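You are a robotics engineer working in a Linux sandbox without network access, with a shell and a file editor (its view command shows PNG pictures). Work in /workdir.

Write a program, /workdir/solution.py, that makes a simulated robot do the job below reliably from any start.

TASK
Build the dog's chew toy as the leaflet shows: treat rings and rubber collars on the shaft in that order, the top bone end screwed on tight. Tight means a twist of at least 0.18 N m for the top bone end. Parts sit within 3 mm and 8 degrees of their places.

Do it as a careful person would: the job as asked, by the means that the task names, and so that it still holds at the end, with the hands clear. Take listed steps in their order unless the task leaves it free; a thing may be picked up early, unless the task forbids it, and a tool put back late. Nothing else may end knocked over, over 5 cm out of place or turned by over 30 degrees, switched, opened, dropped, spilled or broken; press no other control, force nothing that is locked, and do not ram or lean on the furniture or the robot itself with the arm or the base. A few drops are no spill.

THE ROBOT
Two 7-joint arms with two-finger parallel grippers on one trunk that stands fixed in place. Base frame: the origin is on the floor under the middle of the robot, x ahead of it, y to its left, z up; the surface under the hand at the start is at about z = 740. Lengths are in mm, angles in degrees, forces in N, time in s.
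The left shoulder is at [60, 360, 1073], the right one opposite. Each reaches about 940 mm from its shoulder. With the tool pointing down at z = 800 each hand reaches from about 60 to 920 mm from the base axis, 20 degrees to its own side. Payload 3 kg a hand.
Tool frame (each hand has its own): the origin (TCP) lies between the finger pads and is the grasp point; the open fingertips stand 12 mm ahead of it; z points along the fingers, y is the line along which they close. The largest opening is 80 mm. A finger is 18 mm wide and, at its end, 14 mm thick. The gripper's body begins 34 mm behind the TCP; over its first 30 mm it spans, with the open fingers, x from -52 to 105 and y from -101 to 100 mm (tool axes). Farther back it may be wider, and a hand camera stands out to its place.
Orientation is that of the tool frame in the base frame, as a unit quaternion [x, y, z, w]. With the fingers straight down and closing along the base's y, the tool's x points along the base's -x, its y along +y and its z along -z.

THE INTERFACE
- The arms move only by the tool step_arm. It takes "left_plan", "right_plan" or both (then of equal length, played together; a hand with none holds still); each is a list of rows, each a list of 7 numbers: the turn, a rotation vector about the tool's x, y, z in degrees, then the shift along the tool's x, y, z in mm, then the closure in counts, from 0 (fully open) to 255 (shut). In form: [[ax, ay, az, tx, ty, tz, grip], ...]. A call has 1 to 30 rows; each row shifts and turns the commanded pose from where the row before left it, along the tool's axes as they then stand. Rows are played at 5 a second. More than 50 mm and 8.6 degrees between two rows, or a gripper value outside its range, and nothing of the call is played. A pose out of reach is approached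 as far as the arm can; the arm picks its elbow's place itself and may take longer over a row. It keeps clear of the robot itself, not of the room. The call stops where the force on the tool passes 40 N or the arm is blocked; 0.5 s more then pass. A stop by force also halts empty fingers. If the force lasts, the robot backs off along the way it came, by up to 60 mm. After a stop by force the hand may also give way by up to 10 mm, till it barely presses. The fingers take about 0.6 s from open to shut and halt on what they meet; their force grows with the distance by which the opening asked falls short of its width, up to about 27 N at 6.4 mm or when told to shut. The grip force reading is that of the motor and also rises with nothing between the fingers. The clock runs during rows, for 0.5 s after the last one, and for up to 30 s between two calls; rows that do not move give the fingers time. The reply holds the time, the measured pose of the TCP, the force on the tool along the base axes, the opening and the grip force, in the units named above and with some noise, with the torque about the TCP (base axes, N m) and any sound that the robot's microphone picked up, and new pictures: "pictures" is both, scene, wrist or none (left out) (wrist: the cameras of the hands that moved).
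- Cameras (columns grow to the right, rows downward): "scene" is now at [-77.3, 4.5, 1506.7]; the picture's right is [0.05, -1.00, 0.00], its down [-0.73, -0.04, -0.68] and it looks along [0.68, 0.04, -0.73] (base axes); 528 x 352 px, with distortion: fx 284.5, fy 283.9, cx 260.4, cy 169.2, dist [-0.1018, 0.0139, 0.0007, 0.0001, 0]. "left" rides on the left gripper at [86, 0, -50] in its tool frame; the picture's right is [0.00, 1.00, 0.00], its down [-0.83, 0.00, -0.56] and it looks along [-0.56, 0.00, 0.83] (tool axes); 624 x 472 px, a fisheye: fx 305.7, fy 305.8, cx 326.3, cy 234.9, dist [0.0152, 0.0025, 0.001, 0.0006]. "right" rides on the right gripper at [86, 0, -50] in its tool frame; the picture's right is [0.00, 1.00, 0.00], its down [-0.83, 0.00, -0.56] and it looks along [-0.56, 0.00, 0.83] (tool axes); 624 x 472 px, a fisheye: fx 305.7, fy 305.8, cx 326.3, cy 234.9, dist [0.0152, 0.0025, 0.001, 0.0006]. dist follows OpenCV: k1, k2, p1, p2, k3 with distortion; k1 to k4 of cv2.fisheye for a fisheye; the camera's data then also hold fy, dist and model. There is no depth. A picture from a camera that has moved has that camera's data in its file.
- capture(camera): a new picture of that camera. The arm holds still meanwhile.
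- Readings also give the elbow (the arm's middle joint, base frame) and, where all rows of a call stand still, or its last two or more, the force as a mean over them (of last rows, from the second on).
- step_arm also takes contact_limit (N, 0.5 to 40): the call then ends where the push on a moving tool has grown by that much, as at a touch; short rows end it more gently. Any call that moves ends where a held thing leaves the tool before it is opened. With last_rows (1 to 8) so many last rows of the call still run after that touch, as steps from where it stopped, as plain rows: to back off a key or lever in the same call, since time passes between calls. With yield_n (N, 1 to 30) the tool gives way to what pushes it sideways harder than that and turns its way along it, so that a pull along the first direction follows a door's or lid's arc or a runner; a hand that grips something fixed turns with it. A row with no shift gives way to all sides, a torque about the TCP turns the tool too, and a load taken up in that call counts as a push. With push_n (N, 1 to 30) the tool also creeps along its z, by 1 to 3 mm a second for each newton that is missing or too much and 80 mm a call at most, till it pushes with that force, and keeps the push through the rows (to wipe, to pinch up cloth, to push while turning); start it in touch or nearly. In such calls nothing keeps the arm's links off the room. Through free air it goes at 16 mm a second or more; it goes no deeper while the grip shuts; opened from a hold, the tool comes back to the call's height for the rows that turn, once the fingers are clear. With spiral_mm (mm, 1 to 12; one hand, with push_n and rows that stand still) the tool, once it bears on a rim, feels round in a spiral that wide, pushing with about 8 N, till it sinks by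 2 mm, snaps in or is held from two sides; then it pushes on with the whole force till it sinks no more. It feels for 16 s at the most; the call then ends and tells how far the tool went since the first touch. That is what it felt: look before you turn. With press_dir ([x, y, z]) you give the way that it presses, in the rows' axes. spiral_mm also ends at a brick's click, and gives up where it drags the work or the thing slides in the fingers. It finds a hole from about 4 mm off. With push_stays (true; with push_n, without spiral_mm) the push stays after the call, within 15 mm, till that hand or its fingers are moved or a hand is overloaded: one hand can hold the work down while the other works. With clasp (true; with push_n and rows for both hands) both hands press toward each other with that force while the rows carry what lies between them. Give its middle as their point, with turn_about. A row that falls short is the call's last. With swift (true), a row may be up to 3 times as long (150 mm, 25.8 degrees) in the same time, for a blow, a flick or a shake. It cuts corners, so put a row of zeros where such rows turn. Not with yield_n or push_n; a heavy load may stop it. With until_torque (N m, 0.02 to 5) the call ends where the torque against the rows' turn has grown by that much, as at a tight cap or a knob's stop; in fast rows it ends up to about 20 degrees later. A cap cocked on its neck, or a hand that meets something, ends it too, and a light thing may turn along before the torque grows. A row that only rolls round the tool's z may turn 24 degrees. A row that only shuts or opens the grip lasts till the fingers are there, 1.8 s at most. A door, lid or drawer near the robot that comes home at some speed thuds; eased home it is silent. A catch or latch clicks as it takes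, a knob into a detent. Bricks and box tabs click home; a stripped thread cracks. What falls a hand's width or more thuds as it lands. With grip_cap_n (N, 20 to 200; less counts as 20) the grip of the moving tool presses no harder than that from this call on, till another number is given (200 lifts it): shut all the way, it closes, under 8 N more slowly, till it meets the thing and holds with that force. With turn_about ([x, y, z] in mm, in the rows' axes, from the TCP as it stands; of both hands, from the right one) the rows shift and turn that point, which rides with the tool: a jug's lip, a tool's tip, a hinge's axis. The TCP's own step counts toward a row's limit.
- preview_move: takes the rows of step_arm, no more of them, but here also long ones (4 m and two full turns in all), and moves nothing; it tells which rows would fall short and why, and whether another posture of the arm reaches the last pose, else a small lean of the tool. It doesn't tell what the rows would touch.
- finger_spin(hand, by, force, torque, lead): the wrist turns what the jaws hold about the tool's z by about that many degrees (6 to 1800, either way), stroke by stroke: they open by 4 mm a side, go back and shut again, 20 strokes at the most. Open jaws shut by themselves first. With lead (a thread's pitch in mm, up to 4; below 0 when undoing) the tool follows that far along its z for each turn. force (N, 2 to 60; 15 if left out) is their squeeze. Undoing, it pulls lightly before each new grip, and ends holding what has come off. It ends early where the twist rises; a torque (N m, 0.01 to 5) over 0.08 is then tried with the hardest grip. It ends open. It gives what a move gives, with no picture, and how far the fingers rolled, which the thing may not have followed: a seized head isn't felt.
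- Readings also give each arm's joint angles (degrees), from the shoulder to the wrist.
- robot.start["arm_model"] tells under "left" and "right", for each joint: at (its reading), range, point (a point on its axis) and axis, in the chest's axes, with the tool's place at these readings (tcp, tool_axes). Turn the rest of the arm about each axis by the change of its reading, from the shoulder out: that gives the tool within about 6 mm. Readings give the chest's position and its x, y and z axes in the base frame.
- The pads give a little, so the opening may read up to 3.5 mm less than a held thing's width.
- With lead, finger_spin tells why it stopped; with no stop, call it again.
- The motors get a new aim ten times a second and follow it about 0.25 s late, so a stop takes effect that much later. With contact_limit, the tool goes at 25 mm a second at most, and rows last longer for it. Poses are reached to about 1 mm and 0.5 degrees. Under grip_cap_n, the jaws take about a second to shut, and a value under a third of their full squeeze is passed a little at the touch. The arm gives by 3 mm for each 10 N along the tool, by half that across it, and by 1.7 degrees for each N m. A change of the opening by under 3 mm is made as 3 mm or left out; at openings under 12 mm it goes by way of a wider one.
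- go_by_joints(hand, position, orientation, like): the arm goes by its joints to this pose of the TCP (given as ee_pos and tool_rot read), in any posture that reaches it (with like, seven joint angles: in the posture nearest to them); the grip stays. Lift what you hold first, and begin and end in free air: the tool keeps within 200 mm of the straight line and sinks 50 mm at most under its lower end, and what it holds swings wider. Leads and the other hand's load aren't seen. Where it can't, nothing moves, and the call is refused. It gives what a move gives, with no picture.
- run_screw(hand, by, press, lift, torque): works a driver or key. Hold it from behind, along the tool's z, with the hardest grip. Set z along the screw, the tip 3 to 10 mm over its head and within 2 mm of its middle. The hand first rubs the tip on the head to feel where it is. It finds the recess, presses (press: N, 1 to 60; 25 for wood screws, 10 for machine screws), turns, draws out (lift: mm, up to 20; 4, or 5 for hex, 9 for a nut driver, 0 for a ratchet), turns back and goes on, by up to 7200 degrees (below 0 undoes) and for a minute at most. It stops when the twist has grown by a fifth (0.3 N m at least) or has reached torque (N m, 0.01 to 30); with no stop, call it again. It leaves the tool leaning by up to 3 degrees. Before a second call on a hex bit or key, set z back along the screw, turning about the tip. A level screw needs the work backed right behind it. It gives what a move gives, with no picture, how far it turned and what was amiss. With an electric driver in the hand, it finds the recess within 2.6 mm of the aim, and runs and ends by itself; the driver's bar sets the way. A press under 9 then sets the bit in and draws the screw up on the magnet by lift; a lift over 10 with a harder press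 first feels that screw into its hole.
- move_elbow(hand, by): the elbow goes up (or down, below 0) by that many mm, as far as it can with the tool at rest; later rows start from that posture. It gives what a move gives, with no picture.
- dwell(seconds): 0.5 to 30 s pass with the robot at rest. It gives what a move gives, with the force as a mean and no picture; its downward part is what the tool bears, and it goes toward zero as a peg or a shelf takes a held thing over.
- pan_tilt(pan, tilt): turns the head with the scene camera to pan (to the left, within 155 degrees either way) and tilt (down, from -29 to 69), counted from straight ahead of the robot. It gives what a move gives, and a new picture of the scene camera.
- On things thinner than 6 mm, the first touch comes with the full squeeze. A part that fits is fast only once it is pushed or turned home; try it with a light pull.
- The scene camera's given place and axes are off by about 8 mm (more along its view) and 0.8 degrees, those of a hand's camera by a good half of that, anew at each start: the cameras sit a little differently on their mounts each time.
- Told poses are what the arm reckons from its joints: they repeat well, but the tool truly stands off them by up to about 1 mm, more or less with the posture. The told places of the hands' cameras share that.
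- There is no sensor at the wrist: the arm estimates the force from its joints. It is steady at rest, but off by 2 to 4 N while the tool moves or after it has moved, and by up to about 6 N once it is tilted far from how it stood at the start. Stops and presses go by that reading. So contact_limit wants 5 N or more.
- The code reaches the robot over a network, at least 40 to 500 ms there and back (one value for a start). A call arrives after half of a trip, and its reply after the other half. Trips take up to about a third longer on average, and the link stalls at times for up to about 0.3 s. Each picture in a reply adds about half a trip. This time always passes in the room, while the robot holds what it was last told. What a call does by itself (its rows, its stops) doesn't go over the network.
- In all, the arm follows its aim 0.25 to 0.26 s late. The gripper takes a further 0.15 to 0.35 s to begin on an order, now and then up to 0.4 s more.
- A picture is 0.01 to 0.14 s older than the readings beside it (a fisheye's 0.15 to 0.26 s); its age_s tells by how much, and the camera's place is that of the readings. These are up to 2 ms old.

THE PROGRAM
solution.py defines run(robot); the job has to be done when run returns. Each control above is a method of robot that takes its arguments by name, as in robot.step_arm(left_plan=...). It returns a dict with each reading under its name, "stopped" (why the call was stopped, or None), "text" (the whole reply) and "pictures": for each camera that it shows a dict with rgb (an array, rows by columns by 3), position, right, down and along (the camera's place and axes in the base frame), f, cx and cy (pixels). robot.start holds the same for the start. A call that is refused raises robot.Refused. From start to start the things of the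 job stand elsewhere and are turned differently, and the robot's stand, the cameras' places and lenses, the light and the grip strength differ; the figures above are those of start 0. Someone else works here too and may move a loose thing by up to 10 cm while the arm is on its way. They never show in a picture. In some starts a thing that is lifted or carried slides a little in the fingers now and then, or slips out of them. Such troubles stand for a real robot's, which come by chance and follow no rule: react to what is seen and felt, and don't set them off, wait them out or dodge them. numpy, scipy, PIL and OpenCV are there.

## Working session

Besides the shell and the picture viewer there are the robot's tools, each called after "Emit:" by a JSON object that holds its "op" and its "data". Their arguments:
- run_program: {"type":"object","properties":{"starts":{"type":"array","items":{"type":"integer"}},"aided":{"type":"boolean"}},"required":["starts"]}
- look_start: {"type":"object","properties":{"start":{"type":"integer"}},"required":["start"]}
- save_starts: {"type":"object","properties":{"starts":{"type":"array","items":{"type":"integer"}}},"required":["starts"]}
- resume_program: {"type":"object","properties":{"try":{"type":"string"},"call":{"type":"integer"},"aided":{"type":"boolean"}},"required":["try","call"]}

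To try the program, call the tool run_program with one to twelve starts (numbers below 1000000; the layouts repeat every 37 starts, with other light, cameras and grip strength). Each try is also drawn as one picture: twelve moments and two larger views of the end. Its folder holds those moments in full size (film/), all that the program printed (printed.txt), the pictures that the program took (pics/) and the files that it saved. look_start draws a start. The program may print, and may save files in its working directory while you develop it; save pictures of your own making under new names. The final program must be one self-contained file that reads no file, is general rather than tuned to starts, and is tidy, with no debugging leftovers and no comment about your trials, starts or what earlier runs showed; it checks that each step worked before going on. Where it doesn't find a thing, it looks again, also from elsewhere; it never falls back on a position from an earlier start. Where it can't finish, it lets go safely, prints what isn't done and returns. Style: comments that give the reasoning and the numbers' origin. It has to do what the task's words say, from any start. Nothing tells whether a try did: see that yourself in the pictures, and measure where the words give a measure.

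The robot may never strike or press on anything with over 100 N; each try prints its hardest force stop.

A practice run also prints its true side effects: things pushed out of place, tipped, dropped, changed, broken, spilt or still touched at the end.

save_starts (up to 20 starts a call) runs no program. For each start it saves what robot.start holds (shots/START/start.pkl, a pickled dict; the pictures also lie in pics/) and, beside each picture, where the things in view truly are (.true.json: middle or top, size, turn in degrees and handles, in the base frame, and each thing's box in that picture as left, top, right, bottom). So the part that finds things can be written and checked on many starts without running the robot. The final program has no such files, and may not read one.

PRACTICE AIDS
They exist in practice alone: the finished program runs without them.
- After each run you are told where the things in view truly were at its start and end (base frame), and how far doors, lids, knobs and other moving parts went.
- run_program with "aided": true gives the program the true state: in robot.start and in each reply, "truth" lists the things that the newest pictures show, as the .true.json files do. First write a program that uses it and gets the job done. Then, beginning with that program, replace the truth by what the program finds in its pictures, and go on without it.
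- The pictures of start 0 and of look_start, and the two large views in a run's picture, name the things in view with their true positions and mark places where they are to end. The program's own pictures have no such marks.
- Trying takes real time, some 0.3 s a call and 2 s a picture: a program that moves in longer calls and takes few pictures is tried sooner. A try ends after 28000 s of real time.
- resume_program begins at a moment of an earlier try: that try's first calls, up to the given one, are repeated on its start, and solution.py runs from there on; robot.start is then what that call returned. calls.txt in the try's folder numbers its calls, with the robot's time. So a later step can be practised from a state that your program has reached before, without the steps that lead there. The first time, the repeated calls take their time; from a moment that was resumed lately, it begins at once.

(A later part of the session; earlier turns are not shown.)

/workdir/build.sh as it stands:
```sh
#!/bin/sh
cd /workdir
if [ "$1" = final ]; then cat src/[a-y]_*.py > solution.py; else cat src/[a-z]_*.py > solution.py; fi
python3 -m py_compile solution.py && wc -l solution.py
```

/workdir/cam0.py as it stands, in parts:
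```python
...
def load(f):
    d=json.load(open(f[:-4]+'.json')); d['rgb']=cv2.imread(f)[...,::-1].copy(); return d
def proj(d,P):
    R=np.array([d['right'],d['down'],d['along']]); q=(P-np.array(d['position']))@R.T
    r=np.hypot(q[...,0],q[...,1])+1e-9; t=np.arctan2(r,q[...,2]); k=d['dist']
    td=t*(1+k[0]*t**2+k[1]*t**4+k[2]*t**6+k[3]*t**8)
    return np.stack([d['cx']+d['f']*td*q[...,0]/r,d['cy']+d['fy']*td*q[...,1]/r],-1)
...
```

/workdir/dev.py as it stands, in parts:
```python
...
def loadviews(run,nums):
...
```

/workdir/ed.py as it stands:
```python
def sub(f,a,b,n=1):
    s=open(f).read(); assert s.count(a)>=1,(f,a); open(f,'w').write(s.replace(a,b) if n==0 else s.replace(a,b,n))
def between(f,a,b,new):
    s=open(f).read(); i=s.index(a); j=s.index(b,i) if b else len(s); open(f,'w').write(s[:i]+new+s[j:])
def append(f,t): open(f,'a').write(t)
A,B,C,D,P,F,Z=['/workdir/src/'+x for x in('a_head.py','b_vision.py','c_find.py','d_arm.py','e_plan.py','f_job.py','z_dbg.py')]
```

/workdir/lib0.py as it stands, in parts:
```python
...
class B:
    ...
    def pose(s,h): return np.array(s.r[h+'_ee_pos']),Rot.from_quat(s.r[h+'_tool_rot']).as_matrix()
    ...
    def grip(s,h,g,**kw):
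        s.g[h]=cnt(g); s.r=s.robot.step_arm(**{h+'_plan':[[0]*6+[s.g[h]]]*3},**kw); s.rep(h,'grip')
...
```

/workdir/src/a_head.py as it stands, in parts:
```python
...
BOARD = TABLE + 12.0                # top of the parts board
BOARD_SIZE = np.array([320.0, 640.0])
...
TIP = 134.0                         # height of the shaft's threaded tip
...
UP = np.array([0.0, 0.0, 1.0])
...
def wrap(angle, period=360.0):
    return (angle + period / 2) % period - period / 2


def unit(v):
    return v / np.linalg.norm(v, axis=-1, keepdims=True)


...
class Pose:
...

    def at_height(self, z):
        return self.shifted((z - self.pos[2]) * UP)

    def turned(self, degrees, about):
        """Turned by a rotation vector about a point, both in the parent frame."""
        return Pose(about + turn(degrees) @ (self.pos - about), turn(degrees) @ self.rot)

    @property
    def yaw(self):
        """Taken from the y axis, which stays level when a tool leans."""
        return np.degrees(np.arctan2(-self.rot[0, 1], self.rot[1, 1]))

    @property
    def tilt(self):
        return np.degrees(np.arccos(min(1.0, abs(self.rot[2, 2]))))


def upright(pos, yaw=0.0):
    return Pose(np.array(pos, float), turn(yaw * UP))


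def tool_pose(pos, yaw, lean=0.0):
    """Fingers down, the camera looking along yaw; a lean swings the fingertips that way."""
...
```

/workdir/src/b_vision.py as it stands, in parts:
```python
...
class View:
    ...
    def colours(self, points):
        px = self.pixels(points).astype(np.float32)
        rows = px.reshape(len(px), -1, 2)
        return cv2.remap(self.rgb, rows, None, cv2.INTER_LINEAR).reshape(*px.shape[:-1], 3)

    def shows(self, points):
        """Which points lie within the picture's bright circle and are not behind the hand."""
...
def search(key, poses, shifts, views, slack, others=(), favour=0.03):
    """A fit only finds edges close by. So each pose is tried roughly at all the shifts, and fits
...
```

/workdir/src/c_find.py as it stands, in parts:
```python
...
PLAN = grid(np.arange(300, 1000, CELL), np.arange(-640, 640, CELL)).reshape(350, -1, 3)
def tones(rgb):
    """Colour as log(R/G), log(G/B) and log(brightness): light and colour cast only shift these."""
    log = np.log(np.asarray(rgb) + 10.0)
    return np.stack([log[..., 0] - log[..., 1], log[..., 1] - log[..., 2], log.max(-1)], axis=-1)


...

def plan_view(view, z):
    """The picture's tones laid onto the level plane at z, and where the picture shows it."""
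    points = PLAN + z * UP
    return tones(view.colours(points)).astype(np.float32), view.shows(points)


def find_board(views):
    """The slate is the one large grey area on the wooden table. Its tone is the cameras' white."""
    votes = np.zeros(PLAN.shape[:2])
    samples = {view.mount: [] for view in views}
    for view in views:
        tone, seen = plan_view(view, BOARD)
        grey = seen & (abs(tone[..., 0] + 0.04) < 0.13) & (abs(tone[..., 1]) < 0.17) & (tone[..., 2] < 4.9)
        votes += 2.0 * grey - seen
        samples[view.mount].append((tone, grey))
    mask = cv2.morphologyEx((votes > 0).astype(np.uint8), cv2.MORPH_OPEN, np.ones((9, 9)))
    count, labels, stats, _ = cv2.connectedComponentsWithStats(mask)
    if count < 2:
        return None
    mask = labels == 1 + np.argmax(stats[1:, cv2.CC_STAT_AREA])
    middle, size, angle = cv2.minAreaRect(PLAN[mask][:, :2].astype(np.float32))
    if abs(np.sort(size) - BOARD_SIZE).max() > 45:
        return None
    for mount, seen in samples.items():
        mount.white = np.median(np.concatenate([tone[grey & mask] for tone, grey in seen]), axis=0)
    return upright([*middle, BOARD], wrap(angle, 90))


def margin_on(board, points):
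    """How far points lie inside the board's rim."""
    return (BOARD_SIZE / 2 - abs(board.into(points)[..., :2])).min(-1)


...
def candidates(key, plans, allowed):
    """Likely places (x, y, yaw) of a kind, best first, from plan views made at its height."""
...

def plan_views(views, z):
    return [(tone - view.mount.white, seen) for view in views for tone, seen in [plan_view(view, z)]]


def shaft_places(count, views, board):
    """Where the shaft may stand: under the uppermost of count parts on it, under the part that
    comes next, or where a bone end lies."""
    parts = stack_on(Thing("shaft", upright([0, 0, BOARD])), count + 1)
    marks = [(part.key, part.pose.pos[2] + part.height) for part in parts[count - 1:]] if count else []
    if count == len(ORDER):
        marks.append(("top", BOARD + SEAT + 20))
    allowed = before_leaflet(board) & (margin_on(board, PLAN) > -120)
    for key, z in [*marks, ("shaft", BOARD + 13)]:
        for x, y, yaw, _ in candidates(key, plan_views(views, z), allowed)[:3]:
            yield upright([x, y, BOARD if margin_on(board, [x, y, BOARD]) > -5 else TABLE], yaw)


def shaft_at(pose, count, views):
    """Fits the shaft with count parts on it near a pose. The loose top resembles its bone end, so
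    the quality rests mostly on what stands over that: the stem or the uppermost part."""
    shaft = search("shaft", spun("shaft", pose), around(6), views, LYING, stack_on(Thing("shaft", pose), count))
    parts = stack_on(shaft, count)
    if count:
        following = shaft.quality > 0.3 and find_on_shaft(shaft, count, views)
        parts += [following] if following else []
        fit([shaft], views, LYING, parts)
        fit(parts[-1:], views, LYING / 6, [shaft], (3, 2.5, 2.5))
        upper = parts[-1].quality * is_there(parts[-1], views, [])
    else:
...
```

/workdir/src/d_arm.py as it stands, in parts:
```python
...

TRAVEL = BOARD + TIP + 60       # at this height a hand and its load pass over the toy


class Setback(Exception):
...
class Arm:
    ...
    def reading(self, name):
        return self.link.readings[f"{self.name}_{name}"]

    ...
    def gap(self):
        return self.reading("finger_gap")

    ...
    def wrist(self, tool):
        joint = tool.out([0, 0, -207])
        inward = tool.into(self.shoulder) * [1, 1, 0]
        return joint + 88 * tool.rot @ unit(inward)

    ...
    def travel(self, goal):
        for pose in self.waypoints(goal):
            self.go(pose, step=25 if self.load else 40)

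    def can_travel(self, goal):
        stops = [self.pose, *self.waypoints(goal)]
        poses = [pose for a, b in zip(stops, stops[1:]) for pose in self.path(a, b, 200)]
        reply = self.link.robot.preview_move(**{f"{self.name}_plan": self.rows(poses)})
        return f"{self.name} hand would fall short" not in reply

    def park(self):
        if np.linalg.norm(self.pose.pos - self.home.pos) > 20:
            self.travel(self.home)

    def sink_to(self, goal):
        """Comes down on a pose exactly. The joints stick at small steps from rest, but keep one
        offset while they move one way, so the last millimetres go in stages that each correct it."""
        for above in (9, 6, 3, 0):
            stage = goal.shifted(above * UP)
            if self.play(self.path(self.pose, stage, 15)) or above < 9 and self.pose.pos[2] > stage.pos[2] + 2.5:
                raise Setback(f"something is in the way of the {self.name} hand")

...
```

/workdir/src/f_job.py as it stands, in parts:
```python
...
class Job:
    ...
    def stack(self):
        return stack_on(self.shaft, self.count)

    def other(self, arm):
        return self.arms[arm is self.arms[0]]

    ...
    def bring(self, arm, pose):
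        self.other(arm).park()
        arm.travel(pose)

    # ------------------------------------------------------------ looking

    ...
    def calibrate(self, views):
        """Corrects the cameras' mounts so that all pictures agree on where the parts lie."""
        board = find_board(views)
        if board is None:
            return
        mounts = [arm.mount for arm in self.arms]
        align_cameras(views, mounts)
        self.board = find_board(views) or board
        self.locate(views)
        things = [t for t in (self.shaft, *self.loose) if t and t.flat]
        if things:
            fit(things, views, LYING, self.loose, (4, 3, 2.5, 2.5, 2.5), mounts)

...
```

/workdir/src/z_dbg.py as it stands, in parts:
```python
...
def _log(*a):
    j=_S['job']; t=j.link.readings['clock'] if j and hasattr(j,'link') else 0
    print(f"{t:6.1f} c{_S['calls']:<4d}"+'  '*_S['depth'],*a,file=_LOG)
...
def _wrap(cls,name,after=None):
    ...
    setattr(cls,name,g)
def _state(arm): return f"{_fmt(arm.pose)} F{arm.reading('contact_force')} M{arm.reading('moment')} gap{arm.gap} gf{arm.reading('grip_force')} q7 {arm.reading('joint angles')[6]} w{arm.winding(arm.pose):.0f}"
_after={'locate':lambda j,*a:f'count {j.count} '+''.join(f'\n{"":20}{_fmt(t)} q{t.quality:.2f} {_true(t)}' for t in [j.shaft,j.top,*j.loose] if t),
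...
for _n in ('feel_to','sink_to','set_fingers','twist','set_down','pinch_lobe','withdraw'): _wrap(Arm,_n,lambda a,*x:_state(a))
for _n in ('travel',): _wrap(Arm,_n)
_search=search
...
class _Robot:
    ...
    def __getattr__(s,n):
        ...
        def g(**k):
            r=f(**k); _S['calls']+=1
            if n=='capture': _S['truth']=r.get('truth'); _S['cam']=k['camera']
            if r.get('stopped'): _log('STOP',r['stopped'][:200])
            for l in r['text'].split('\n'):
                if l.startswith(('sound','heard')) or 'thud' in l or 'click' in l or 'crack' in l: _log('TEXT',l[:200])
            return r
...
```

View /workdir/runs/025_start33/film.png

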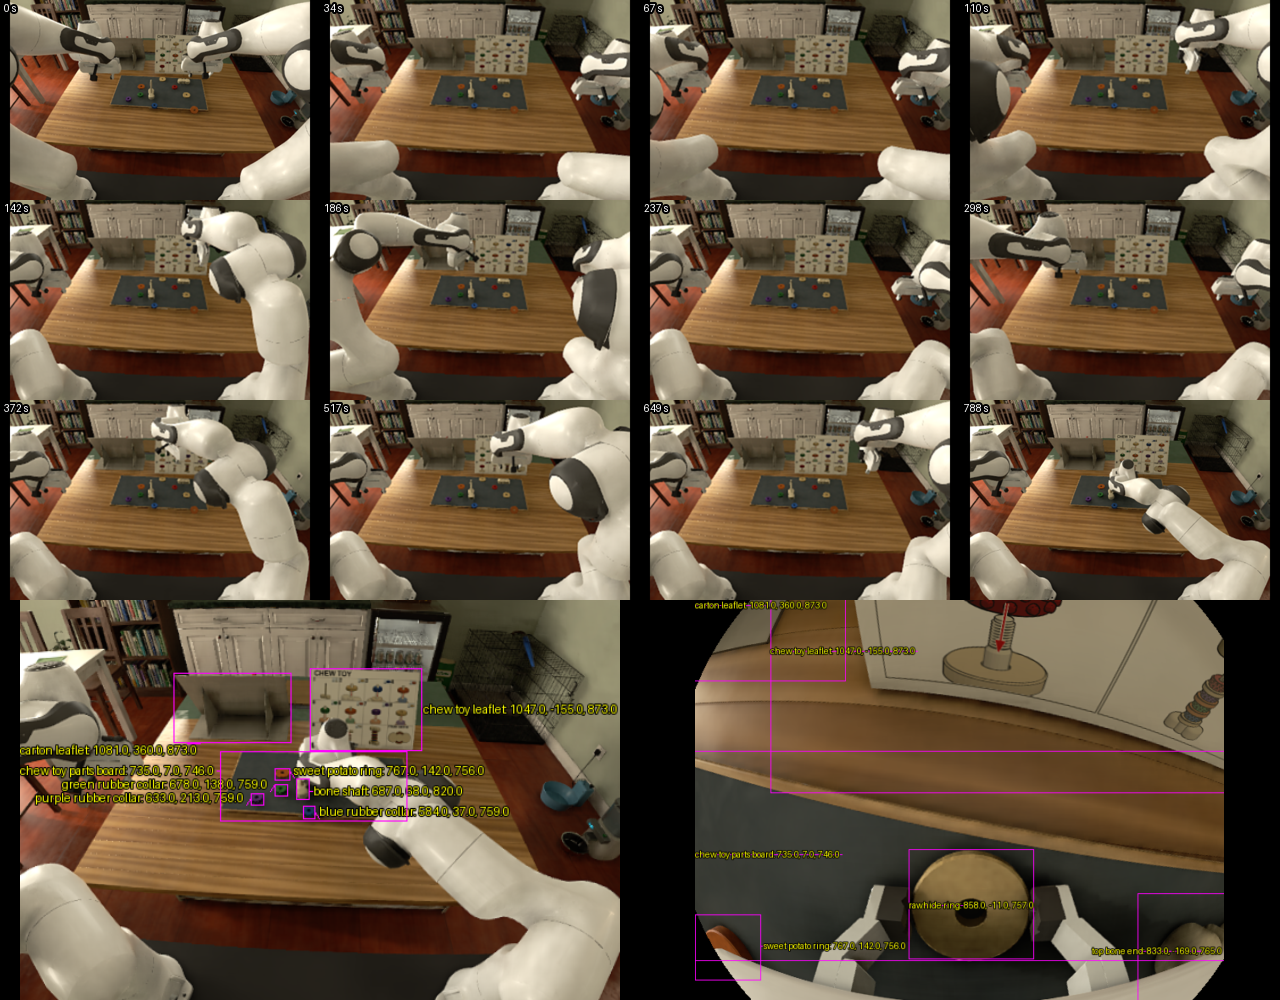

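```bash
cd /workdir; python3 - <<'EOF'
import pickle,numpy as np
np.set_printoptions(precision=2,suppress=True,linewidth=200)
s=pickle.load(open('shots/33/start.pkl','rb'))
for k,v in s['arm_model']['right'].items(): print(k,np.array(v))
for n in range(0,37,4):
    s=pickle.load(open(f'shots/{n}/start.pkl','rb')); print(n,s['left_joint angles'],s['right_joint angles'],s['chest position'],s['left_elbow'])
EOF
```

```text
at [ 11.95   3.19   5.15 122.83  -0.33  53.94  17.25]
range [[-164.  164.]
 [ -99.   99.]
 [-164.  164.]
 [   6.  174.]
 [-164.  164.]
 [ -33.  179.]
 [-209.  119.]]
point [[  60.  -360.     0. ]
 [  60.  -360.     0. ]
 [  77.2 -356.4  315.5]
 [ 155.9 -332.1  310.9]
 [ 499.  -225.8  152. ]
 [ 499.  -225.8  152. ]
 [ 583.1 -199.6   45.1]]
axis [[ 0.    0.    1.  ]
 [-0.21  0.98  0.  ]
 [ 0.05  0.01  1.  ]
 [-0.29  0.96  0.01]
 [ 0.77  0.24 -0.59]
 [-0.3   0.95  0.  ]
 [ 0.    0.   -1.  ]]
slides [False False False False False False False]
tcp [ 583.2 -199.6  -54.9]
tool_axes [[-1. -0. -0.]
 [-0.  1.  0.]
 [ 0.  0. -1.]]
0 [4.5, -1.3, 0.4, 121.0, 0.0, 60.3, 4.9] [8.4, -5.0, 5.3, 131.5, 0.4, 53.6, 13.1] [-0.0, -0.0, 1073.1] [134.8, 353.9, 1391.0]
4 [4.1, -25.3, 5.5, 138.2, 2.5, 66.9, 8.0] [16.5, -6.2, 5.5, 132.6, 0.7, 53.7, 21.5] [0.1, 0.2, 1072.9] [-1.1, 355.9, 1394.0]
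8 [18.7, -3.9, 5.2, 122.0, 0.4, 61.8, 23.7] [9.0, -7.6, 6.2, 130.1, 1.0, 57.5, 14.6] [-0.1, -0.0, 1072.8] [115.1, 332.9, 1394.0]
12 [2.7, -3.3, -0.4, 124.0, 0.2, 59.4, 2.7] [11.4, -0.6, 4.3, 117.4, 0.0, 63.2, 15.7] [0.0, 0.2, 1073.1] [124.4, 358.1, 1393.1]
16 [17.0, -9.0, 4.9, 125.6, 0.8, 63.4, 21.4] [9.9, -20.0, 6.7, 143.7, 2.7, 56.3, 14.6] [0.0, -0.0, 1073.1] [88.2, 343.8, 1398.2]
20 [6.1, -16.4, 8.6, 131.5, 2.7, 64.7, 13.3] [10.7, 11.3, 4.6, 100.8, -1.0, 67.9, 15.6] [-0.1, 0.1, 1073.1] [46.9, 349.1, 1398.9]
24 [14.0, -13.3, 6.7, 127.6, 1.7, 65.6, 19.8] [4.5, 6.1, 4.3, 115.7, -0.5, 58.3, 9.2] [0.1, 0.1, 1072.9] [65.0, 349.1, 1398.9]
28 [3.9, -8.0, 3.7, 138.4, 0.7, 49.6, 7.1] [12.9, -17.9, 8.6, 131.6, 2.9, 66.2, 19.9] [0.1, 0.2, 1073.1] [96.9, 352.3, 1397.2]
32 [3.8, -25.3, 3.3, 151.7, 1.8, 53.6, 5.8] [13.7, 14.4, 4.2, 93.4, -1.1, 72.2, 18.2] [0.1, -0.0, 1073.1] [-1.1, 358.9, 1393.9]
36 [3.5, -13.8, 6.0, 129.7, 1.7, 64.0, 8.7] [10.5, -16.9, 8.9, 138.3, 3.0, 58.5, 17.3] [-0.1, -0.2, 1072.9] [64.2, 351.0, 1399.2]
```

```bash
cd /workdir; cat > a_.py <<'EOF'
from ed import *
between(C,'def find_board(','def margin_on','''def plan_views(views, z):
    """The pictures' tones, less the board's, laid onto the level plane at z, and where each shows it."""
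    points = PLAN + z * UP
    return [((tones(view.colours(points)) - view.mount.white).astype(np.float32), view.shows(points)) for view in views]


def find_white(views):
    """The board's tone in one camera's pictures. Whatever the light, the slate is the less red of
    the two large areas in them; the other is the wooden table."""
    points = PLAN + BOARD * UP
    tone = np.concatenate([tones(view.colours(points))[view.shows(points)] for view in views])
    return np.median(tone[tone[:, 0] < np.percentile(tone[:, 0], [8, 80]).mean()], axis=0)


def find_board(views):
    """The pose of the board's top, or None: the largest area that is grey and dark in most pictures."""
    votes = sum(2.0 * (seen & (abs(tone[..., :2]) < 0.14).all(-1) & (tone[..., 2] < 0.6)) - seen
                for tone, seen in plan_views(views, BOARD))
    mask = cv2.morphologyEx((votes > 0).astype(np.uint8), cv2.MORPH_OPEN, np.ones((9, 9)))
    count, labels, stats, _ = cv2.connectedComponentsWithStats(mask)
    if count < 2:
        return None
    mask = labels == 1 + np.argmax(stats[1:, cv2.CC_STAT_AREA])
    middle, size, angle = cv2.minAreaRect(PLAN[mask][:, :2].astype(np.float32))
    return upright([*middle, BOARD], wrap(angle, 90)) if abs(np.sort(size) - BOARD_SIZE).max() < 45 else None


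''')
between(C,'def plan_view(view','def plan_views(views, z):\n    """The','')
between(C,'def plan_views(views, z):\n    return','def shaft_places','')
sub(C,'''    for view in views:
        tone, seen = plan_view(view, z)
        for k, key in enumerate(keys):
            for x, y, _, score in candidates(key, [(tone - view.mount.white, seen)], seen)[:1]:''','''    for view, (tone, seen) in zip(views, plan_views(views, z)):
        for k, key in enumerate(keys):
            for x, y, _, score in candidates(key, [(tone, seen)], seen)[:1]:''')
sub(F,'''        board = find_board(views)
        if board is None:
            return
        mounts = [arm.mount for arm in self.arms]
''','''        mounts = [arm.mount for arm in self.arms]
        for mount in mounts:
            mount.white = find_white([view for view in views if view.mount is mount])
        board = find_board(views)
        if board is None:
            return
''')
# posture
sub(D,'''TRAVEL = BOARD + TIP + 60       # at this height a hand and its load pass over the toy
''','''TRAVEL = BOARD + TIP + 60       # at this height a hand and its load pass over the toy
POSTURE = [-21, -25, 0, 145, 0, 60, -21]    # the joints at the parking place, with the elbow straight up
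''')
between(D,'    def park(self):','    def sink_to','''    @property
    def twisted(self):
        """Going to and fro, the shoulder's first and third joints creep against each other, till
        the elbow sinks and the arm sweeps the table."""
        return abs(self.reading("joint angles")[2]) > 40

    def park(self):
        """Takes the hand out of the way, and there untwists the arm."""
        if np.linalg.norm(self.pose.pos - self.home.pos) > 20:
            self.travel(self.home)
        if self.twisted:
            self.link.readings = self.link.robot.go_by_joints(
                hand=self.name, position=self.reading("ee_pos"), orientation=self.reading("tool_rot"), like=POSTURE)

''')
sub(F,'''        self.other(arm).park()
        if not arm.can_travel(thing.pose @ grip.pose):''','''        self.other(arm).park()
        if arm.twisted:
            arm.park()
        if not arm.can_travel(thing.pose @ grip.pose):''')
sub(Z,"q7 {arm.reading('joint angles')[6]} w","q{[round(q) for q in arm.reading('joint angles')]} sw{_swivel(arm):.0f} w")
sub(Z,"def _state(arm)",'''def _swivel(arm):
    a=unit(arm.wrist(arm.pose)-arm.shoulder); e=np.array(arm.reading('elbow'))-arm.shoulder; e=e-a*(e@a); u=unit(UP-a*a[2])
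    return np.degrees(np.arctan2(np.cross(u,e)@a,u@e))*arm.side
def _state(arm)''')
sub(Z,"for _n in ('travel',): _wrap(Arm,_n)","for _n in ('travel',): _wrap(Arm,_n,lambda a,*x:f\"q{[round(q) for q in a.reading('joint angles')]} sw{_swivel(a):.0f}\")")
sub(Z,"            if n=='capture':","            if n=='go_by_joints': _log('JOINTS',k['hand'],r[k['hand']+'_joint angles'])\n            if n=='capture':")
EOF
python3 a_.py; ./build.sh; cat > t8.py <<'EOF'
# board finding on all first surveys, also with changed light
from t7 import *
def degrade(V,gain,cast,blur=0,noise=0):
    rng=np.random.default_rng(0)
    for v in V:
        im=v.rgb*gain*np.exp(np.array([cast[0],0,-cast[1]]))
        if blur: im=cv2.GaussianBlur(im,(0,0),blur)
        if noise: im=im+cv2.GaussianBlur(rng.normal(0,noise,im.shape),(0,0),0.7)
        v.rgb=np.clip(im,0,255).astype(np.float32)
if __name__=='__main__':
  for run in sorted(glob.glob('runs/019*')+glob.glob('runs/021*')+glob.glob('runs/024*')):
    s=''
    for gain,cast in((1,(0,0)),(.55,(.1,.2)),(1.5,(-.15,-.25))):
        V=loadviews(run,[1,2,3,4,5,6]); degrade(V,gain,cast); old=[]
        for m in(V[0].mount,V[3].mount): old.append(m.white); m.white=find_white([v for v in V if v.mount is m])
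        b=find_board(V); T=[t for v in V for t in v.truth if 'board' in t['name']][0]
        if gain==1: s+=f'{V[0].mount.white} d{V[0].mount.white-old[0]} '
        s+=f" {np.round(b.pos[:2]-T['centre'][:2])}y{wrap(b.yaw-T['yaw'],90):.0f}" if b else ' NONE'
    print(run[5:],s,flush=True)
EOF
python3 t8.py
```

```text
1755 solution.py
019_start10 [-0.13 -0.02  4.31] d[0.01 0.01 0.05]  [1. 1.]y0 [1. 0.]y0 [0. 1.]y0
019_start11 [-0.09  0.    4.53] d[0.01 0.01 0.07]  [1. 0.]y-0 [2. 0.]y0 [1. 0.]y-0
019_start12 [-0.04  0.02  4.31] d[0.01 0.01 0.06]  [-1.  1.]y-0 [-1.  1.]y-0 [-1.  1.]y-0
019_start13 [-0.05  0.02  4.23] d[0.01 0.01 0.04]  [-1. -1.]y0 [-0. -1.]y0 [-1. -1.]y0
019_start4 [-0.07 -0.05  4.4 ] d[0.02 0.01 0.07]  [-0.  1.]y0 [-0.  1.]y0 [-0.  1.]y0
019_start5 [-0.03  0.05  4.41] d[0.01 0.01 0.07]  [1. 0.]y0 [1. 0.]y0 [ 1. -0.]y0
019_start6 [-0.05  0.02  4.37] d[0.01 0.01 0.06]  [-1.  1.]y-1 [-0.  1.]y-0 [-1.  1.]y-1
019_start7 [-0.    0.08  4.68] d[0.02 0.01 0.17]  [-0.  0.]y-1 [-0. -0.]y-1 [-1.  0.]y-1
019_start8 [-0.03 -0.01  4.36] d[0.   0.   0.04]  [-1. -1.]y-0 [-1. -1.]y-0 [-1. -1.]y-0
019_start9 [-0.05 -0.01  4.16] d[0.01 0.01 0.12]  [1. 1.]y0 [1. 0.]y0 [1. 1.]y0
021_start17 [-0.03  0.04  4.3 ] d[0.01 0.01 0.03]  [-1. -0.]y-0 [-1. -0.]y-1 [-1. -0.]y-1
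021_start18 [0.   0.04 4.52] d[0.01 0.01 0.11]  [-1. -1.]y-0 [-1. -1.]y-0 [-1. -1.]y-0
021_start19 [-0.06  0.01  4.33] d[0.01 0.01 0.01]  [-2.  1.]y0 [-1.  1.]y0 [-2.  1.]y0
021_start20 [-0.03  0.08  4.24] d[ 0.01  0.01 -0.02]  [0. 1.]y0 [-0.  1.]y0 [0. 1.]y0
021_start21 [0.01 0.07 4.34] d[0.01 0.01 0.08]  [-0.  1.]y-0 [-0.  1.]y-0 [-0.  1.]y-0
021_start22 [-0.1   0.05  4.31] d[0.01 0.01 0.08]  [1. 0.]y1 [1. 0.]y1 [1. 0.]y1
024_start23 [-0.02  0.04  4.38] d[0.   0.01 0.02]  [-1. -1.]y0 [-1. -1.]y0 [-1. -1.]y0
024_start24 [0.01 0.04 4.36] d[0.03 0.01 0.2 ]  [ 1. -0.]y-0 [ 0. -0.]y-0 [ 0. -0.]y-0
024_start25 [-0.01  0.04  4.4 ] d[0.   0.   0.02]  [-0.  1.]y0 [0. 1.]y0 [-0.  1.]y0
024_start26 [-0.07 -0.01  4.47] d[0.01 0.01 0.05]  [ 0. -1.]y0 [ 0. -1.]y0 [ 0. -1.]y0
024_start27 [-0.    0.05  4.4 ] d[0.01 0.01 0.04]  [-1. -1.]y0 [-1. -1.]y0 [ 0. -1.]y0
024_start28 [-0.05  0.02  4.4 ] d[0.01 0.01 0.07]  [-1. -0.]y0 [-1. -0.]y0 [-1. -0.]y0
024_start29 [-0.02  0.01  4.57] d[0.01 0.   0.06]  [-0. -0.]y-1 [-0. -0.]y-1 [-0. -0.]y-1
024_start30 [-0.03  0.05  4.44] d[0.03 0.02 0.11]  [0. 1.]y0 [-0.  1.]y0 [0. 1.]y0
024_start31 [-0.1  -0.04  4.34] d[0.01 0.01 0.07]  [-1.  1.]y0 [-0.  1.]y0 [-1.  1.]y0
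024_start32 [-0.1  -0.02  4.28] d[0.01 0.01 0.06]  [1. 1.]y0 [1. 0.]y0 [1. 1.]y0
024_start33 [0.03 0.17 4.15] d[ 0.01  0.02 -0.03]  [-0.  1.]y0 [0. 0.]y1 [-0.  1.]y0
024_start34 [-0.06  0.01  4.4 ] d[0.   0.   0.04]  [-0.  0.]y0 [-0.  0.]y0 [-0.  0.]y0
```

Emit:
{"op": "save_starts", "data": {"starts": [100,101,102,103,104,105,106,107,108,109,110,111,112,113,114,115,116,117,118,119]}}

```text
shots/100: start.pkl, pics/000_scene.true.json, pics/000_right.true.json, pics/000_left.true.json
shots/101: start.pkl, pics/000_scene.true.json, pics/000_right.true.json, pics/000_left.true.json
shots/102: start.pkl, pics/000_scene.true.json, pics/000_right.true.json, pics/000_left.true.json
shots/103: start.pkl, pics/000_scene.true.json, pics/000_right.true.json, pics/000_left.true.json
shots/104: start.pkl, pics/000_scene.true.json, pics/000_right.true.json, pics/000_left.true.json
shots/105: start.pkl, pics/000_scene.true.json, pics/000_right.true.json, pics/000_left.true.json
shots/106: start.pkl, pics/000_scene.true.json, pics/000_right.true.json, pics/000_left.true.json
shots/107: start.pkl, pics/000_scene.true.json, pics/000_right.true.json, pics/000_left.true.json
shots/108: start.pkl, pics/000_scene.true.json, pics/000_right.true.json, pics/000_left.true.json
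shots/109: start.pkl, pics/000_scene.true.json, pics/000_right.true.json, pics/000_left.true.json
shots/110: start.pkl, pics/000_scene.true.json, pics/000_right.true.json, pics/000_left.true.json
shots/111: start.pkl, pics/000_scene.true.json, pics/000_right.true.json, pics/000_left.true.json
shots/112: start.pkl, pics/000_scene.true.json, pics/000_right.true.json, pics/000_left.true.json
shots/113: start.pkl, pics/000_scene.true.json, pics/000_right.true.json, pics/000_left.true.json
shots/114: start.pkl, pics/000_scene.true.json, pics/000_right.true.json, pics/000_left.true.json
shots/115: start.pkl, pics/000_scene.true.json, pics/000_right.true.json, pics/000_left.true.json
shots/116: start.pkl, pics/000_scene.true.json, pics/000_right.true.json, pics/000_left.true.json
shots/117: start.pkl, pics/000_scene.true.json, pics/000_right.true.json, pics/000_left.true.json
shots/118: start.pkl, pics/000_scene.true.json, pics/000_right.true.json, pics/000_left.true.json
shots/119: start.pkl, pics/000_scene.true.json, pics/000_right.true.json, pics/000_left.true.json
```

Emit:
{"op": "save_starts", "data": {"starts": [120,121,122,123,124,125,126,127,128,129,130,131,132,133,134,135,136,137,138,139]}}

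```text
shots/120: start.pkl, pics/000_scene.true.json, pics/000_right.true.json, pics/000_left.true.json
shots/121: start.pkl, pics/000_scene.true.json, pics/000_right.true.json, pics/000_left.true.json
shots/122: start.pkl, pics/000_scene.true.json, pics/000_right.true.json, pics/000_left.true.json
shots/123: start.pkl, pics/000_scene.true.json, pics/000_right.true.json, pics/000_left.true.json
shots/124: start.pkl, pics/000_scene.true.json, pics/000_right.true.json, pics/000_left.true.json
shots/125: start.pkl, pics/000_scene.true.json, pics/000_right.true.json, pics/000_left.true.json
shots/126: start.pkl, pics/000_scene.true.json, pics/000_right.true.json, pics/000_left.true.json
shots/127: start.pkl, pics/000_scene.true.json, pics/000_right.true.json, pics/000_left.true.json
shots/128: start.pkl, pics/000_scene.true.json, pics/000_right.true.json, pics/000_left.true.json
shots/129: start.pkl, pics/000_scene.true.json, pics/000_right.true.json, pics/000_left.true.json
shots/130: start.pkl, pics/000_scene.true.json, pics/000_right.true.json, pics/000_left.true.json
shots/131: start.pkl, pics/000_scene.true.json, pics/000_right.true.json, pics/000_left.true.json
shots/132: start.pkl, pics/000_scene.true.json, pics/000_right.true.json, pics/000_left.true.json
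shots/133: start.pkl, pics/000_scene.true.json, pics/000_right.true.json, pics/000_left.true.json
shots/134: start.pkl, pics/000_scene.true.json, pics/000_right.true.json, pics/000_left.true.json
shots/135: start.pkl, pics/000_scene.true.json, pics/000_right.true.json, pics/000_left.true.json
shots/136: start.pkl, pics/000_scene.true.json, pics/000_right.true.json, pics/000_left.true.json
shots/137: start.pkl, pics/000_scene.true.json, pics/000_right.true.json, pics/000_left.true.json
shots/138: start.pkl, pics/000_scene.true.json, pics/000_right.true.json, pics/000_left.true.json
shots/139: start.pkl, pics/000_scene.true.json, pics/000_right.true.json, pics/000_left.true.json
```

Emit:
{"op": "save_starts", "data": {"starts": [140,141,142,143,144,145,146,147,148,149,150,151,152,153,154,155,156,157,158,159]}}

```text
shots/140: start.pkl, pics/000_scene.true.json, pics/000_right.true.json, pics/000_left.true.json
shots/141: start.pkl, pics/000_scene.true.json, pics/000_right.true.json, pics/000_left.true.json
shots/142: start.pkl, pics/000_scene.true.json, pics/000_right.true.json, pics/000_left.true.json
shots/143: start.pkl, pics/000_scene.true.json, pics/000_right.true.json, pics/000_left.true.json
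shots/144: start.pkl, pics/000_scene.true.json, pics/000_right.true.json, pics/000_left.true.json
shots/145: start.pkl, pics/000_scene.true.json, pics/000_right.true.json, pics/000_left.true.json
shots/146: start.pkl, pics/000_scene.true.json, pics/000_right.true.json, pics/000_left.true.json
shots/147: start.pkl, pics/000_scene.true.json, pics/000_right.true.json, pics/000_left.true.json
shots/148: start.pkl, pics/000_scene.true.json, pics/000_right.true.json, pics/000_left.true.json
shots/149: start.pkl, pics/000_scene.true.json, pics/000_right.true.json, pics/000_left.true.json
shots/150: start.pkl, pics/000_scene.true.json, pics/000_right.true.json, pics/000_left.true.json
shots/151: start.pkl, pics/000_scene.true.json, pics/000_right.true.json, pics/000_left.true.json
shots/152: start.pkl, pics/000_scene.true.json, pics/000_right.true.json, pics/000_left.true.json
shots/153: start.pkl, pics/000_scene.true.json, pics/000_right.true.json, pics/000_left.true.json
shots/154: start.pkl, pics/000_scene.true.json, pics/000_right.true.json, pics/000_left.true.json
shots/155: start.pkl, pics/000_scene.true.json, pics/000_right.true.json, pics/000_left.true.json
shots/156: start.pkl, pics/000_scene.true.json, pics/000_right.true.json, pics/000_left.true.json
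shots/157: start.pkl, pics/000_scene.true.json, pics/000_right.true.json, pics/000_left.true.json
shots/158: start.pkl, pics/000_scene.true.json, pics/000_right.true.json, pics/000_left.true.json
shots/159: start.pkl, pics/000_scene.true.json, pics/000_right.true.json, pics/000_left.true.json
```

Emit:
{"op": "save_starts", "data": {"starts": [160,161,162,163,164,165,166,167,168,169,170,171,172,173,174,175,176,177,178,179]}}

```text
shots/160: start.pkl, pics/000_scene.true.json, pics/000_right.true.json, pics/000_left.true.json
shots/161: start.pkl, pics/000_scene.true.json, pics/000_right.true.json, pics/000_left.true.json
shots/162: start.pkl, pics/000_scene.true.json, pics/000_right.true.json, pics/000_left.true.json
shots/163: start.pkl, pics/000_scene.true.json, pics/000_right.true.json, pics/000_left.true.json
shots/164: start.pkl, pics/000_scene.true.json, pics/000_right.true.json, pics/000_left.true.json
shots/165: start.pkl, pics/000_scene.true.json, pics/000_right.true.json, pics/000_left.true.json
shots/166: start.pkl, pics/000_scene.true.json, pics/000_right.true.json, pics/000_left.true.json
shots/167: start.pkl, pics/000_scene.true.json, pics/000_right.true.json, pics/000_left.true.json
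shots/168: start.pkl, pics/000_scene.true.json, pics/000_right.true.json, pics/000_left.true.json
shots/169: start.pkl, pics/000_scene.true.json, pics/000_right.true.json, pics/000_left.true.json
shots/170: start.pkl, pics/000_scene.true.json, pics/000_right.true.json, pics/000_left.true.json
shots/171: start.pkl, pics/000_scene.true.json, pics/000_right.true.json, pics/000_left.true.json
shots/172: start.pkl, pics/000_scene.true.json, pics/000_right.true.json, pics/000_left.true.json
shots/173: start.pkl, pics/000_scene.true.json, pics/000_right.true.json, pics/000_left.true.json
shots/174: start.pkl, pics/000_scene.true.json, pics/000_right.true.json, pics/000_left.true.json
shots/175: start.pkl, pics/000_scene.true.json, pics/000_right.true.json, pics/000_left.true.json
shots/176: start.pkl, pics/000_scene.true.json, pics/000_right.true.json, pics/000_left.true.json
shots/177: start.pkl, pics/000_scene.true.json, pics/000_right.true.json, pics/000_left.true.json
shots/178: start.pkl, pics/000_scene.true.json, pics/000_right.true.json, pics/000_left.true.json
shots/179: start.pkl, pics/000_scene.true.json, pics/000_right.true.json, pics/000_left.true.json
```

```bash
cd /workdir; cat > a_.py <<'EOF'
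import numpy as np,json,cv2,glob,os
from cam0 import *
R=[]
for n in sorted(int(x) for x in os.listdir('shots') if x.isdigit()):
  for h in('left','right'):
    d=load(f'shots/{n}/pics/000_{h}.png'); T=json.load(open(f'shots/{n}/pics/000_{h}.true.json'))['things']
    B=[t for t in T if 'board' in t['name']]
    if not B: continue
    g=np.stack(np.meshgrid(np.arange(-130,131,5),np.arange(-280,281,5),[6]),-1).reshape(-1,3)+B[0]['centre']
    px=proj(d,g); k=(px[:,0]>60)&(px[:,0]<560)&(px[:,1]>2)&(px[:,1]<310)
    if k.sum()<300: continue
    im=d['rgb'].astype(np.float32); i,j=px[k,1].round().astype(int),px[k,0].round().astype(int)
    L=np.log(np.median(im[i,j],0)+10); G=im.mean(-1); hp=G-cv2.GaussianBlur(G,(0,0),2)
    grad=lambda s:np.percentile(np.hypot(*np.gradient(cv2.GaussianBlur(G,(0,0),s)))[20:300,100:520],99.5)
    R.append([n,h=='left',L[0]-L[1],L[1]-L[2],L.max(),1.48*np.median(abs(hp[i,j])),grad(0.5)/grad(2),(im[i,j].max(-1)>110).mean(),(im.max(-1)>250)[:300].mean()])
R=np.array(R); np.set_printoptions(precision=2,suppress=True,linewidth=200)
for c,name in enumerate(['RG','GB','bright','noise','sharp','glare','clip'],2):
    o=np.argsort(R[:,c]); print(name,np.percentile(R[:,c],[0,5,50,95,100]),'low',R[o[:5],0].astype(int),'high',R[o[-5:],0].astype(int))
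EOF
python3 a_.py
```

```text
RG [-0.24 -0.12 -0.04  0.    0.07] low [119 160 102 105 120] high [116 177 162 151 156]
GB [-0.08 -0.04  0.03  0.09  0.16] low [ 31 160 105  31 135] high [ 33 107 116 106  33]
bright [3.87 4.11 4.32 4.52 4.67] low [116 116   3 115 177] high [159 178   7 113 144]
noise [0.68 0.88 1.48 2.58 2.89] low [ 10 126  11 135 160] high [ 35 121 111  33  14]
sharp [1.45 1.65 2.   2.31 2.65] low [106  33 118   9 177] high [126  16 111 132 161]
glare [0.02 0.06 0.1  0.13 0.16] low [124 161  10 124  30] high [ 29 152 113  22 178]
clip [0.   0.   0.   0.01 0.04] low [1 3 2 2 3] high [152  14 159  22   7]
```

```bash
cd /workdir; grep -n -B14 -A3 "!! the green collar is not on its seat" runs/024_start29/log.txt | cut -c1-220 | head -40; echo; grep -A12 "locate" runs/024_start29/log.txt | tail -12 | cut -c1-200;  echo; grep -n -B3 -A1 "STOP.*\(left the\|leaves\|held\|slip\)" runs/024_start28/log.txt | cut -c1-250 | head -50
```

```text
249- 277.5 c142      -> [ 685.1 -102.9  886. ]  
250- 277.5 c142    left.sink_to [ 682.2 -104.   905.5] y13.5 t2.8
251- 283.9 c146      ->  [ 682.  -103.9  904.9] y13.4 t3.0 F[0.2, -0.3, 1.2] M[0.04, -0.18, -0.05] gap40.0 gf9.3 q7 52.0 w95 
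252- 283.9 c146    left.feel_to [ 682.2 -104.   896.5] y13.4 t2.8 step=1.50 limit=5
253- 286.1 c147      -> False [ 682.7 -103.8  899.5] y13.5 t2.7 F[-1.5, 0.3, 4.9] M[0.15, -0.42, -0.02] gap40.0 gf9.3 q7 52.2 w95 
254- 286.1 c147    left.feel_to [ 682.2 -104.   857. ] y13.5 t2.8 step=3 limit=6
255- 286.1 c148      STOP stopped in row 3 (left hand): the force on the tool changed by as much as was asked; the commanded pose now lies on the row's line, as far along as the tool got
256- 287.6 c148      -> True [ 682.8 -103.7  898.9] y13.5 t2.8 F[1.1, 0.3, 0.1] M[0.08, -0.05, -0.15] gap40.0 gf9.1 q7 52.1 w95 
257- 287.6 c148    left.set_fingers 58.00
258- 289.8 c149      ->  [ 681.7 -103.8  899.1] y13.5 t2.8 F[0.6, 0.2, 0.2] M[-0.08, -0.15, -0.15] gap58.0 gf0.1 q7 52.2 w95 
259- 291.4 c151    confirm shaft@[ 685.2 -102.9  752. ] y125.5 t0.0 v25 [4]
260- 291.4 c151      search shaft@[ 685.2 -102.9  752. ] y125.5 t0.0 [v25] 0.94
261- 291.4 c151      -> 0.06 shaft@[ 685.2 -102.9  752. ] y125.5 t0.0 err[ 0.2  0.1 -0. ] yaw-0.5 
262- 291.4 c151    search green@[ 684.4 -103.1  810.4] y125.5 t0.4 [v25] 0.35
263: 291.4 c151    !! the green collar is not on its seat
264- 291.4 c151  stand_back
265- 291.4 c151  look_around 1
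266- 291.4 c151    survey 1

 325.2 c165      -> True count 3 
                    shaft@[ 685.5 -102.9  752. ] y125.4 t0.0 q0.84 err[ 0.5  0.1 -0. ] yaw-0.6
                    green@[ 604.  -126.9  772.9] y-34.7 t89.3 q0.65 err[ 0.3  0.8 -0. ] truetilt90
                    potato@[747.  141.5 752. ] y0.0 t0.0 q0.84 err[1.  0.5 0.5]
                    purple@[595.   56.5 752. ] y-0.0 t0.0 q0.88 err[1.  0.5 0.5]
                    rawhide@[836.6 126.1 752. ] y-0.0 t0.0 q0.85 err[0.6 0.1 0.5]
                    red@[ 850.  -241.5  752. ] y-0.0 t0.0 q0.88 err[ 1.  -0.5  0.5]
                    top@[702.8  22.8 752. ] y26.0 t0.0 q0.93 err[ 0.8 -0.2 -0. ] yaw0.0 cpu8
 325.2 c165  fetch green
 325.2 c165    approach right green@[ 604.  -126.9  772.9] y-34.7 t89.3 grip(c50 gap56.0 [0.  0.  7.5] y90.0 t60.0)
 325.2 c165      left.travel [ 420.  500. 1030.] y-0.0 t0.0
 336.2 c167      right.travel [ 602.3 -134.2  843. ] y77.5 t29.3

192- 211.7 c104  thread right
193- 211.7 c104    aim right [634.2  27.5 946. ] y24.0 t0.0 0
194- 211.7 c104      right.travel [634.2  27.5 946. ] y24.0 t0.0
195: 211.7 c105        STOP stopped in row 9 (right hand): the held thing left the tool; the commanded pose is now the measured one
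196- 211.7 c105        TEXT heard: thud
--
242- 273.2 c133  thread right
243- 273.2 c133    aim right [634.3  27.3 946. ] y24.0 t0.0 0
244- 273.2 c133      right.travel [634.3  27.3 946. ] y24.0 t0.0
245: 273.2 c134        STOP stopped in row 5 (right hand): the held thing left the tool; the commanded pose is now the measured one
246- 274.8 c134        !! the green collar is no longer between the fingers
--
291- 337.2 c162  thread right
292- 337.2 c162    aim right [634.2  26.7 946. ] y24.0 t0.0 0
293- 337.2 c162      right.travel [634.2  26.7 946. ] y24.0 t0.0
294: 337.2 c163        STOP stopped in row 4 (right hand): the held thing left the tool; the commanded pose is now the measured one
295- 338.8 c163        !! the green collar is no longer between the fingers
--
500- 572.3 c291  thread right
501- 572.3 c291    aim right [634.3  27.4 946. ] y24.0 t0.0 0
502- 572.3 c291      right.travel [634.3  27.4 946. ] y24.0 t0.0
503: 575.0 c293        STOP stopped in row 9 (right hand): the held thing left the tool; the commanded pose is now the measured one
504- 577.6 c293        !! the rawhide ring is no longer between the fingers
--
543- 636.5 c320      ->  [817.9  -6.9 767.7] y30.1 t15.7 F[-0.2, 1.4, -0.1] M[-0.07, -0.13, -0.03] gap40.3 gf4.2 q7 2.6 w-40 
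544- 636.5 c320    set_aside right
545- 636.5 c321      right.travel [772.3 -57.5 802.7] y23.0 t15.7
546: 636.5 c322        STOP stopped in row 5 (right hand): the held thing left the tool; the commanded pose is now the measured one
547- 638.6 c322        !! the red collar is no longer between the fingers
```

```bash
cd /workdir; for r in runs/024_start*; do echo -n "${r#runs/024_} "; python3 - "$r" <<'EOF'
import re,sys
L=open(sys.argv[1]+'/log.txt').read().split('\n'); M=[]
for a,b in zip(L,L[1:]):
    if re.search(r'twist 3$',a.strip()):
        m=re.search(r'M\[.*?, .*?, (.*?)\] gap(\S+) gf(\S+)',b)
        if m: M.append(m.groups())
h=[l for l in L if 'err' in l and '->  [' in l][-1:] 
print(' '.join(m[0] for m in M),'| gf',M[0][2] if M else '', 'gap',M[-1][1] if M else '', re.findall(r' y(\S+) t',h[0])[0] if h else '')
EOF
done
```

```text
start23 0.1 0.08 0.14 0.27 0.27 0.28 0.12 0.09 0.29 0.48 0.43 0.53 0.4 0.48 0.46 0.48 | gf 43.2 gap 32.4 -14.0
start24 0.25 0.41 0.31 0.25 0.19 0.26 0.5 0.57 0.68 0.63 0.67 0.59 0.8 0.86 | gf 32.5 gap 32.6 -0.3
start25 0.23 0.39 0.43 0.27 0.34 0.31 0.25 0.33 0.54 0.71 0.74 | gf 40.2 gap 32.5 -11.2
start26 0.34 0.38 0.38 0.26 0.23 0.22 0.19 0.46 0.45 0.33 0.35 0.33 0.42 0.58 0.68 0.64 | gf 25.6 gap 32.8 -11.7
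start27 0.21 0.4 0.39 0.46 0.58 0.4 0.51 0.38 0.23 0.55 0.82 1.0 | gf 39.8 gap 32.3 -14.2
start28 0.32 0.12 0.17 0.01 0.11 0.01 0.09 0.22 0.42 0.41 0.43 0.26 0.27 0.3 0.32 0.47 | gf 28.9 gap 32.5 -13.9
start29 0.12 0.21 0.44 0.53 0.36 0.6 0.47 0.33 0.59 0.73 0.91 | gf 43.1 gap 32.5 -13.0
start30 0.33 0.36 0.17 0.35 0.19 0.24 0.59 0.73 0.83 | gf 35.8 gap 32.5 -11.6
start31 -0.1 -0.02 -0.1 -0.09 0.04 0.04 0.03 0.07 0.12 0.27 0.45 0.35 0.5 0.38 0.32 0.33 | gf 25.4 gap 32.5 -13.9
start32 0.18 0.24 0.25 0.31 0.14 0.1 0.38 0.43 0.46 0.7 0.72 | gf 29.0 gap 32.8 -11.1
start33  | gf  gap  
start34 0.14 0.1 -0.01 0.13 -0.1 -0.12 0.02 0.2 0.22 0.19 0.2 0.1 0.23 0.47 0.61 0.61 | gf 21.7 gap 32.8 -13.8
```

```bash
cd /workdir; python3 - <<'EOF'
import re,glob,collections
C=collections.Counter(); S=collections.Counter(); G=[]
for r in sorted(glob.glob('runs/018*')+glob.glob('runs/019*')+glob.glob('runs/021*')+glob.glob('runs/024*')):
    L=open(r+'/log.txt').read().split('\n'); key=None; gf=None; ev=[]; gfs=[]
    for i,l in enumerate(L):
        m=re.search(r' take (\w+) (\w+)@',l)
        if m:
            key=m.group(2); k='collar' if key in('blue','green','purple','red') else 'ring' if key in('rawhide','potato') else key; C[k]+=1
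            g=[re.search(r'gap(\S+) gf(\S+)',x) for x in L[i:i+14]]; g=[x.groups() for x in g if x and float(x.group(2))>1]; gf=g[0] if g else None
            if k=='collar' and gf: gfs.append(float(gf[1]))
        if 'no longer between' in l and '!!' in l and 'no longer' not in L[i-1]: S[k]+=1; ev.append((key,gf))
    print(r[5:],ev,'collar gf',min(gfs or [0]),max(gfs or [0]))
print(C,S)
EOF
```

```text
018_start1 [] collar gf 3.8 30.7
018_start2 [] collar gf 2.9 4.4
018_start3 [('potato', ('48.0', '21.7'))] collar gf 2.1 18.2
018_start4 [] collar gf 2.5 5.5
019_start10 [('purple', ('40.5', '6.1'))] collar gf 3.0 6.1
019_start11 [('top', ('33.6', '27.9'))] collar gf 3.1 4.6
019_start12 [] collar gf 3.3 4.7
019_start13 [] collar gf 1.9 24.6
019_start4 [('potato', ('47.9', '28.0'))] collar gf 2.3 5.9
019_start5 [] collar gf 3.0 22.5
019_start6 [] collar gf 3.6 24.0
019_start7 [] collar gf 2.4 5.6
019_start8 [('blue', ('37.6', '18.6')), ('potato', ('48.2', '22.4')), ('rawhide', ('48.0', '23.0'))] collar gf 2.2 18.6
019_start9 [] collar gf 4.0 34.2
021_start17 [('potato', ('47.6', '41.2'))] collar gf 4.3 29.7
021_start18 [('potato', ('49.0', '42.1')), ('rawhide', ('48.6', '41.8'))] collar gf 5.3 5.8
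021_start19 [] collar gf 3.0 8.8
021_start20 [] collar gf 4.7 9.6
021_start21 [('potato', ('47.9', '22.9'))] collar gf 2.4 3.9
021_start22 [] collar gf 2.4 3.4
024_start23 [] collar gf 7.2 31.7
024_start24 [] collar gf 3.2 4.5
024_start25 [] collar gf 5.4 8.3
024_start26 [] collar gf 2.2 4.1
024_start27 [] collar gf 3.0 29.9
024_start28 [('green', ('40.9', '5.0')), ('green', ('40.3', '3.8')), ('green', ('39.8', '2.8')), ('rawhide', ('48.7', '28.8')), ('red', ('40.3', '4.2'))] collar gf 2.2 5.0
024_start29 [] collar gf 4.9 33.1
024_start30 [] collar gf 3.0 5.7
024_start31 [] collar gf 2.6 21.2
024_start32 [] collar gf 3.6 6.7
024_start33 [] collar gf 0 0
024_start34 [] collar gf 2.0 5.0
Counter({'top': 268, 'ring': 165, 'collar': 160, 'shaft': 8}) Counter({'ring': 9, 'collar': 6, 'top': 1})
```

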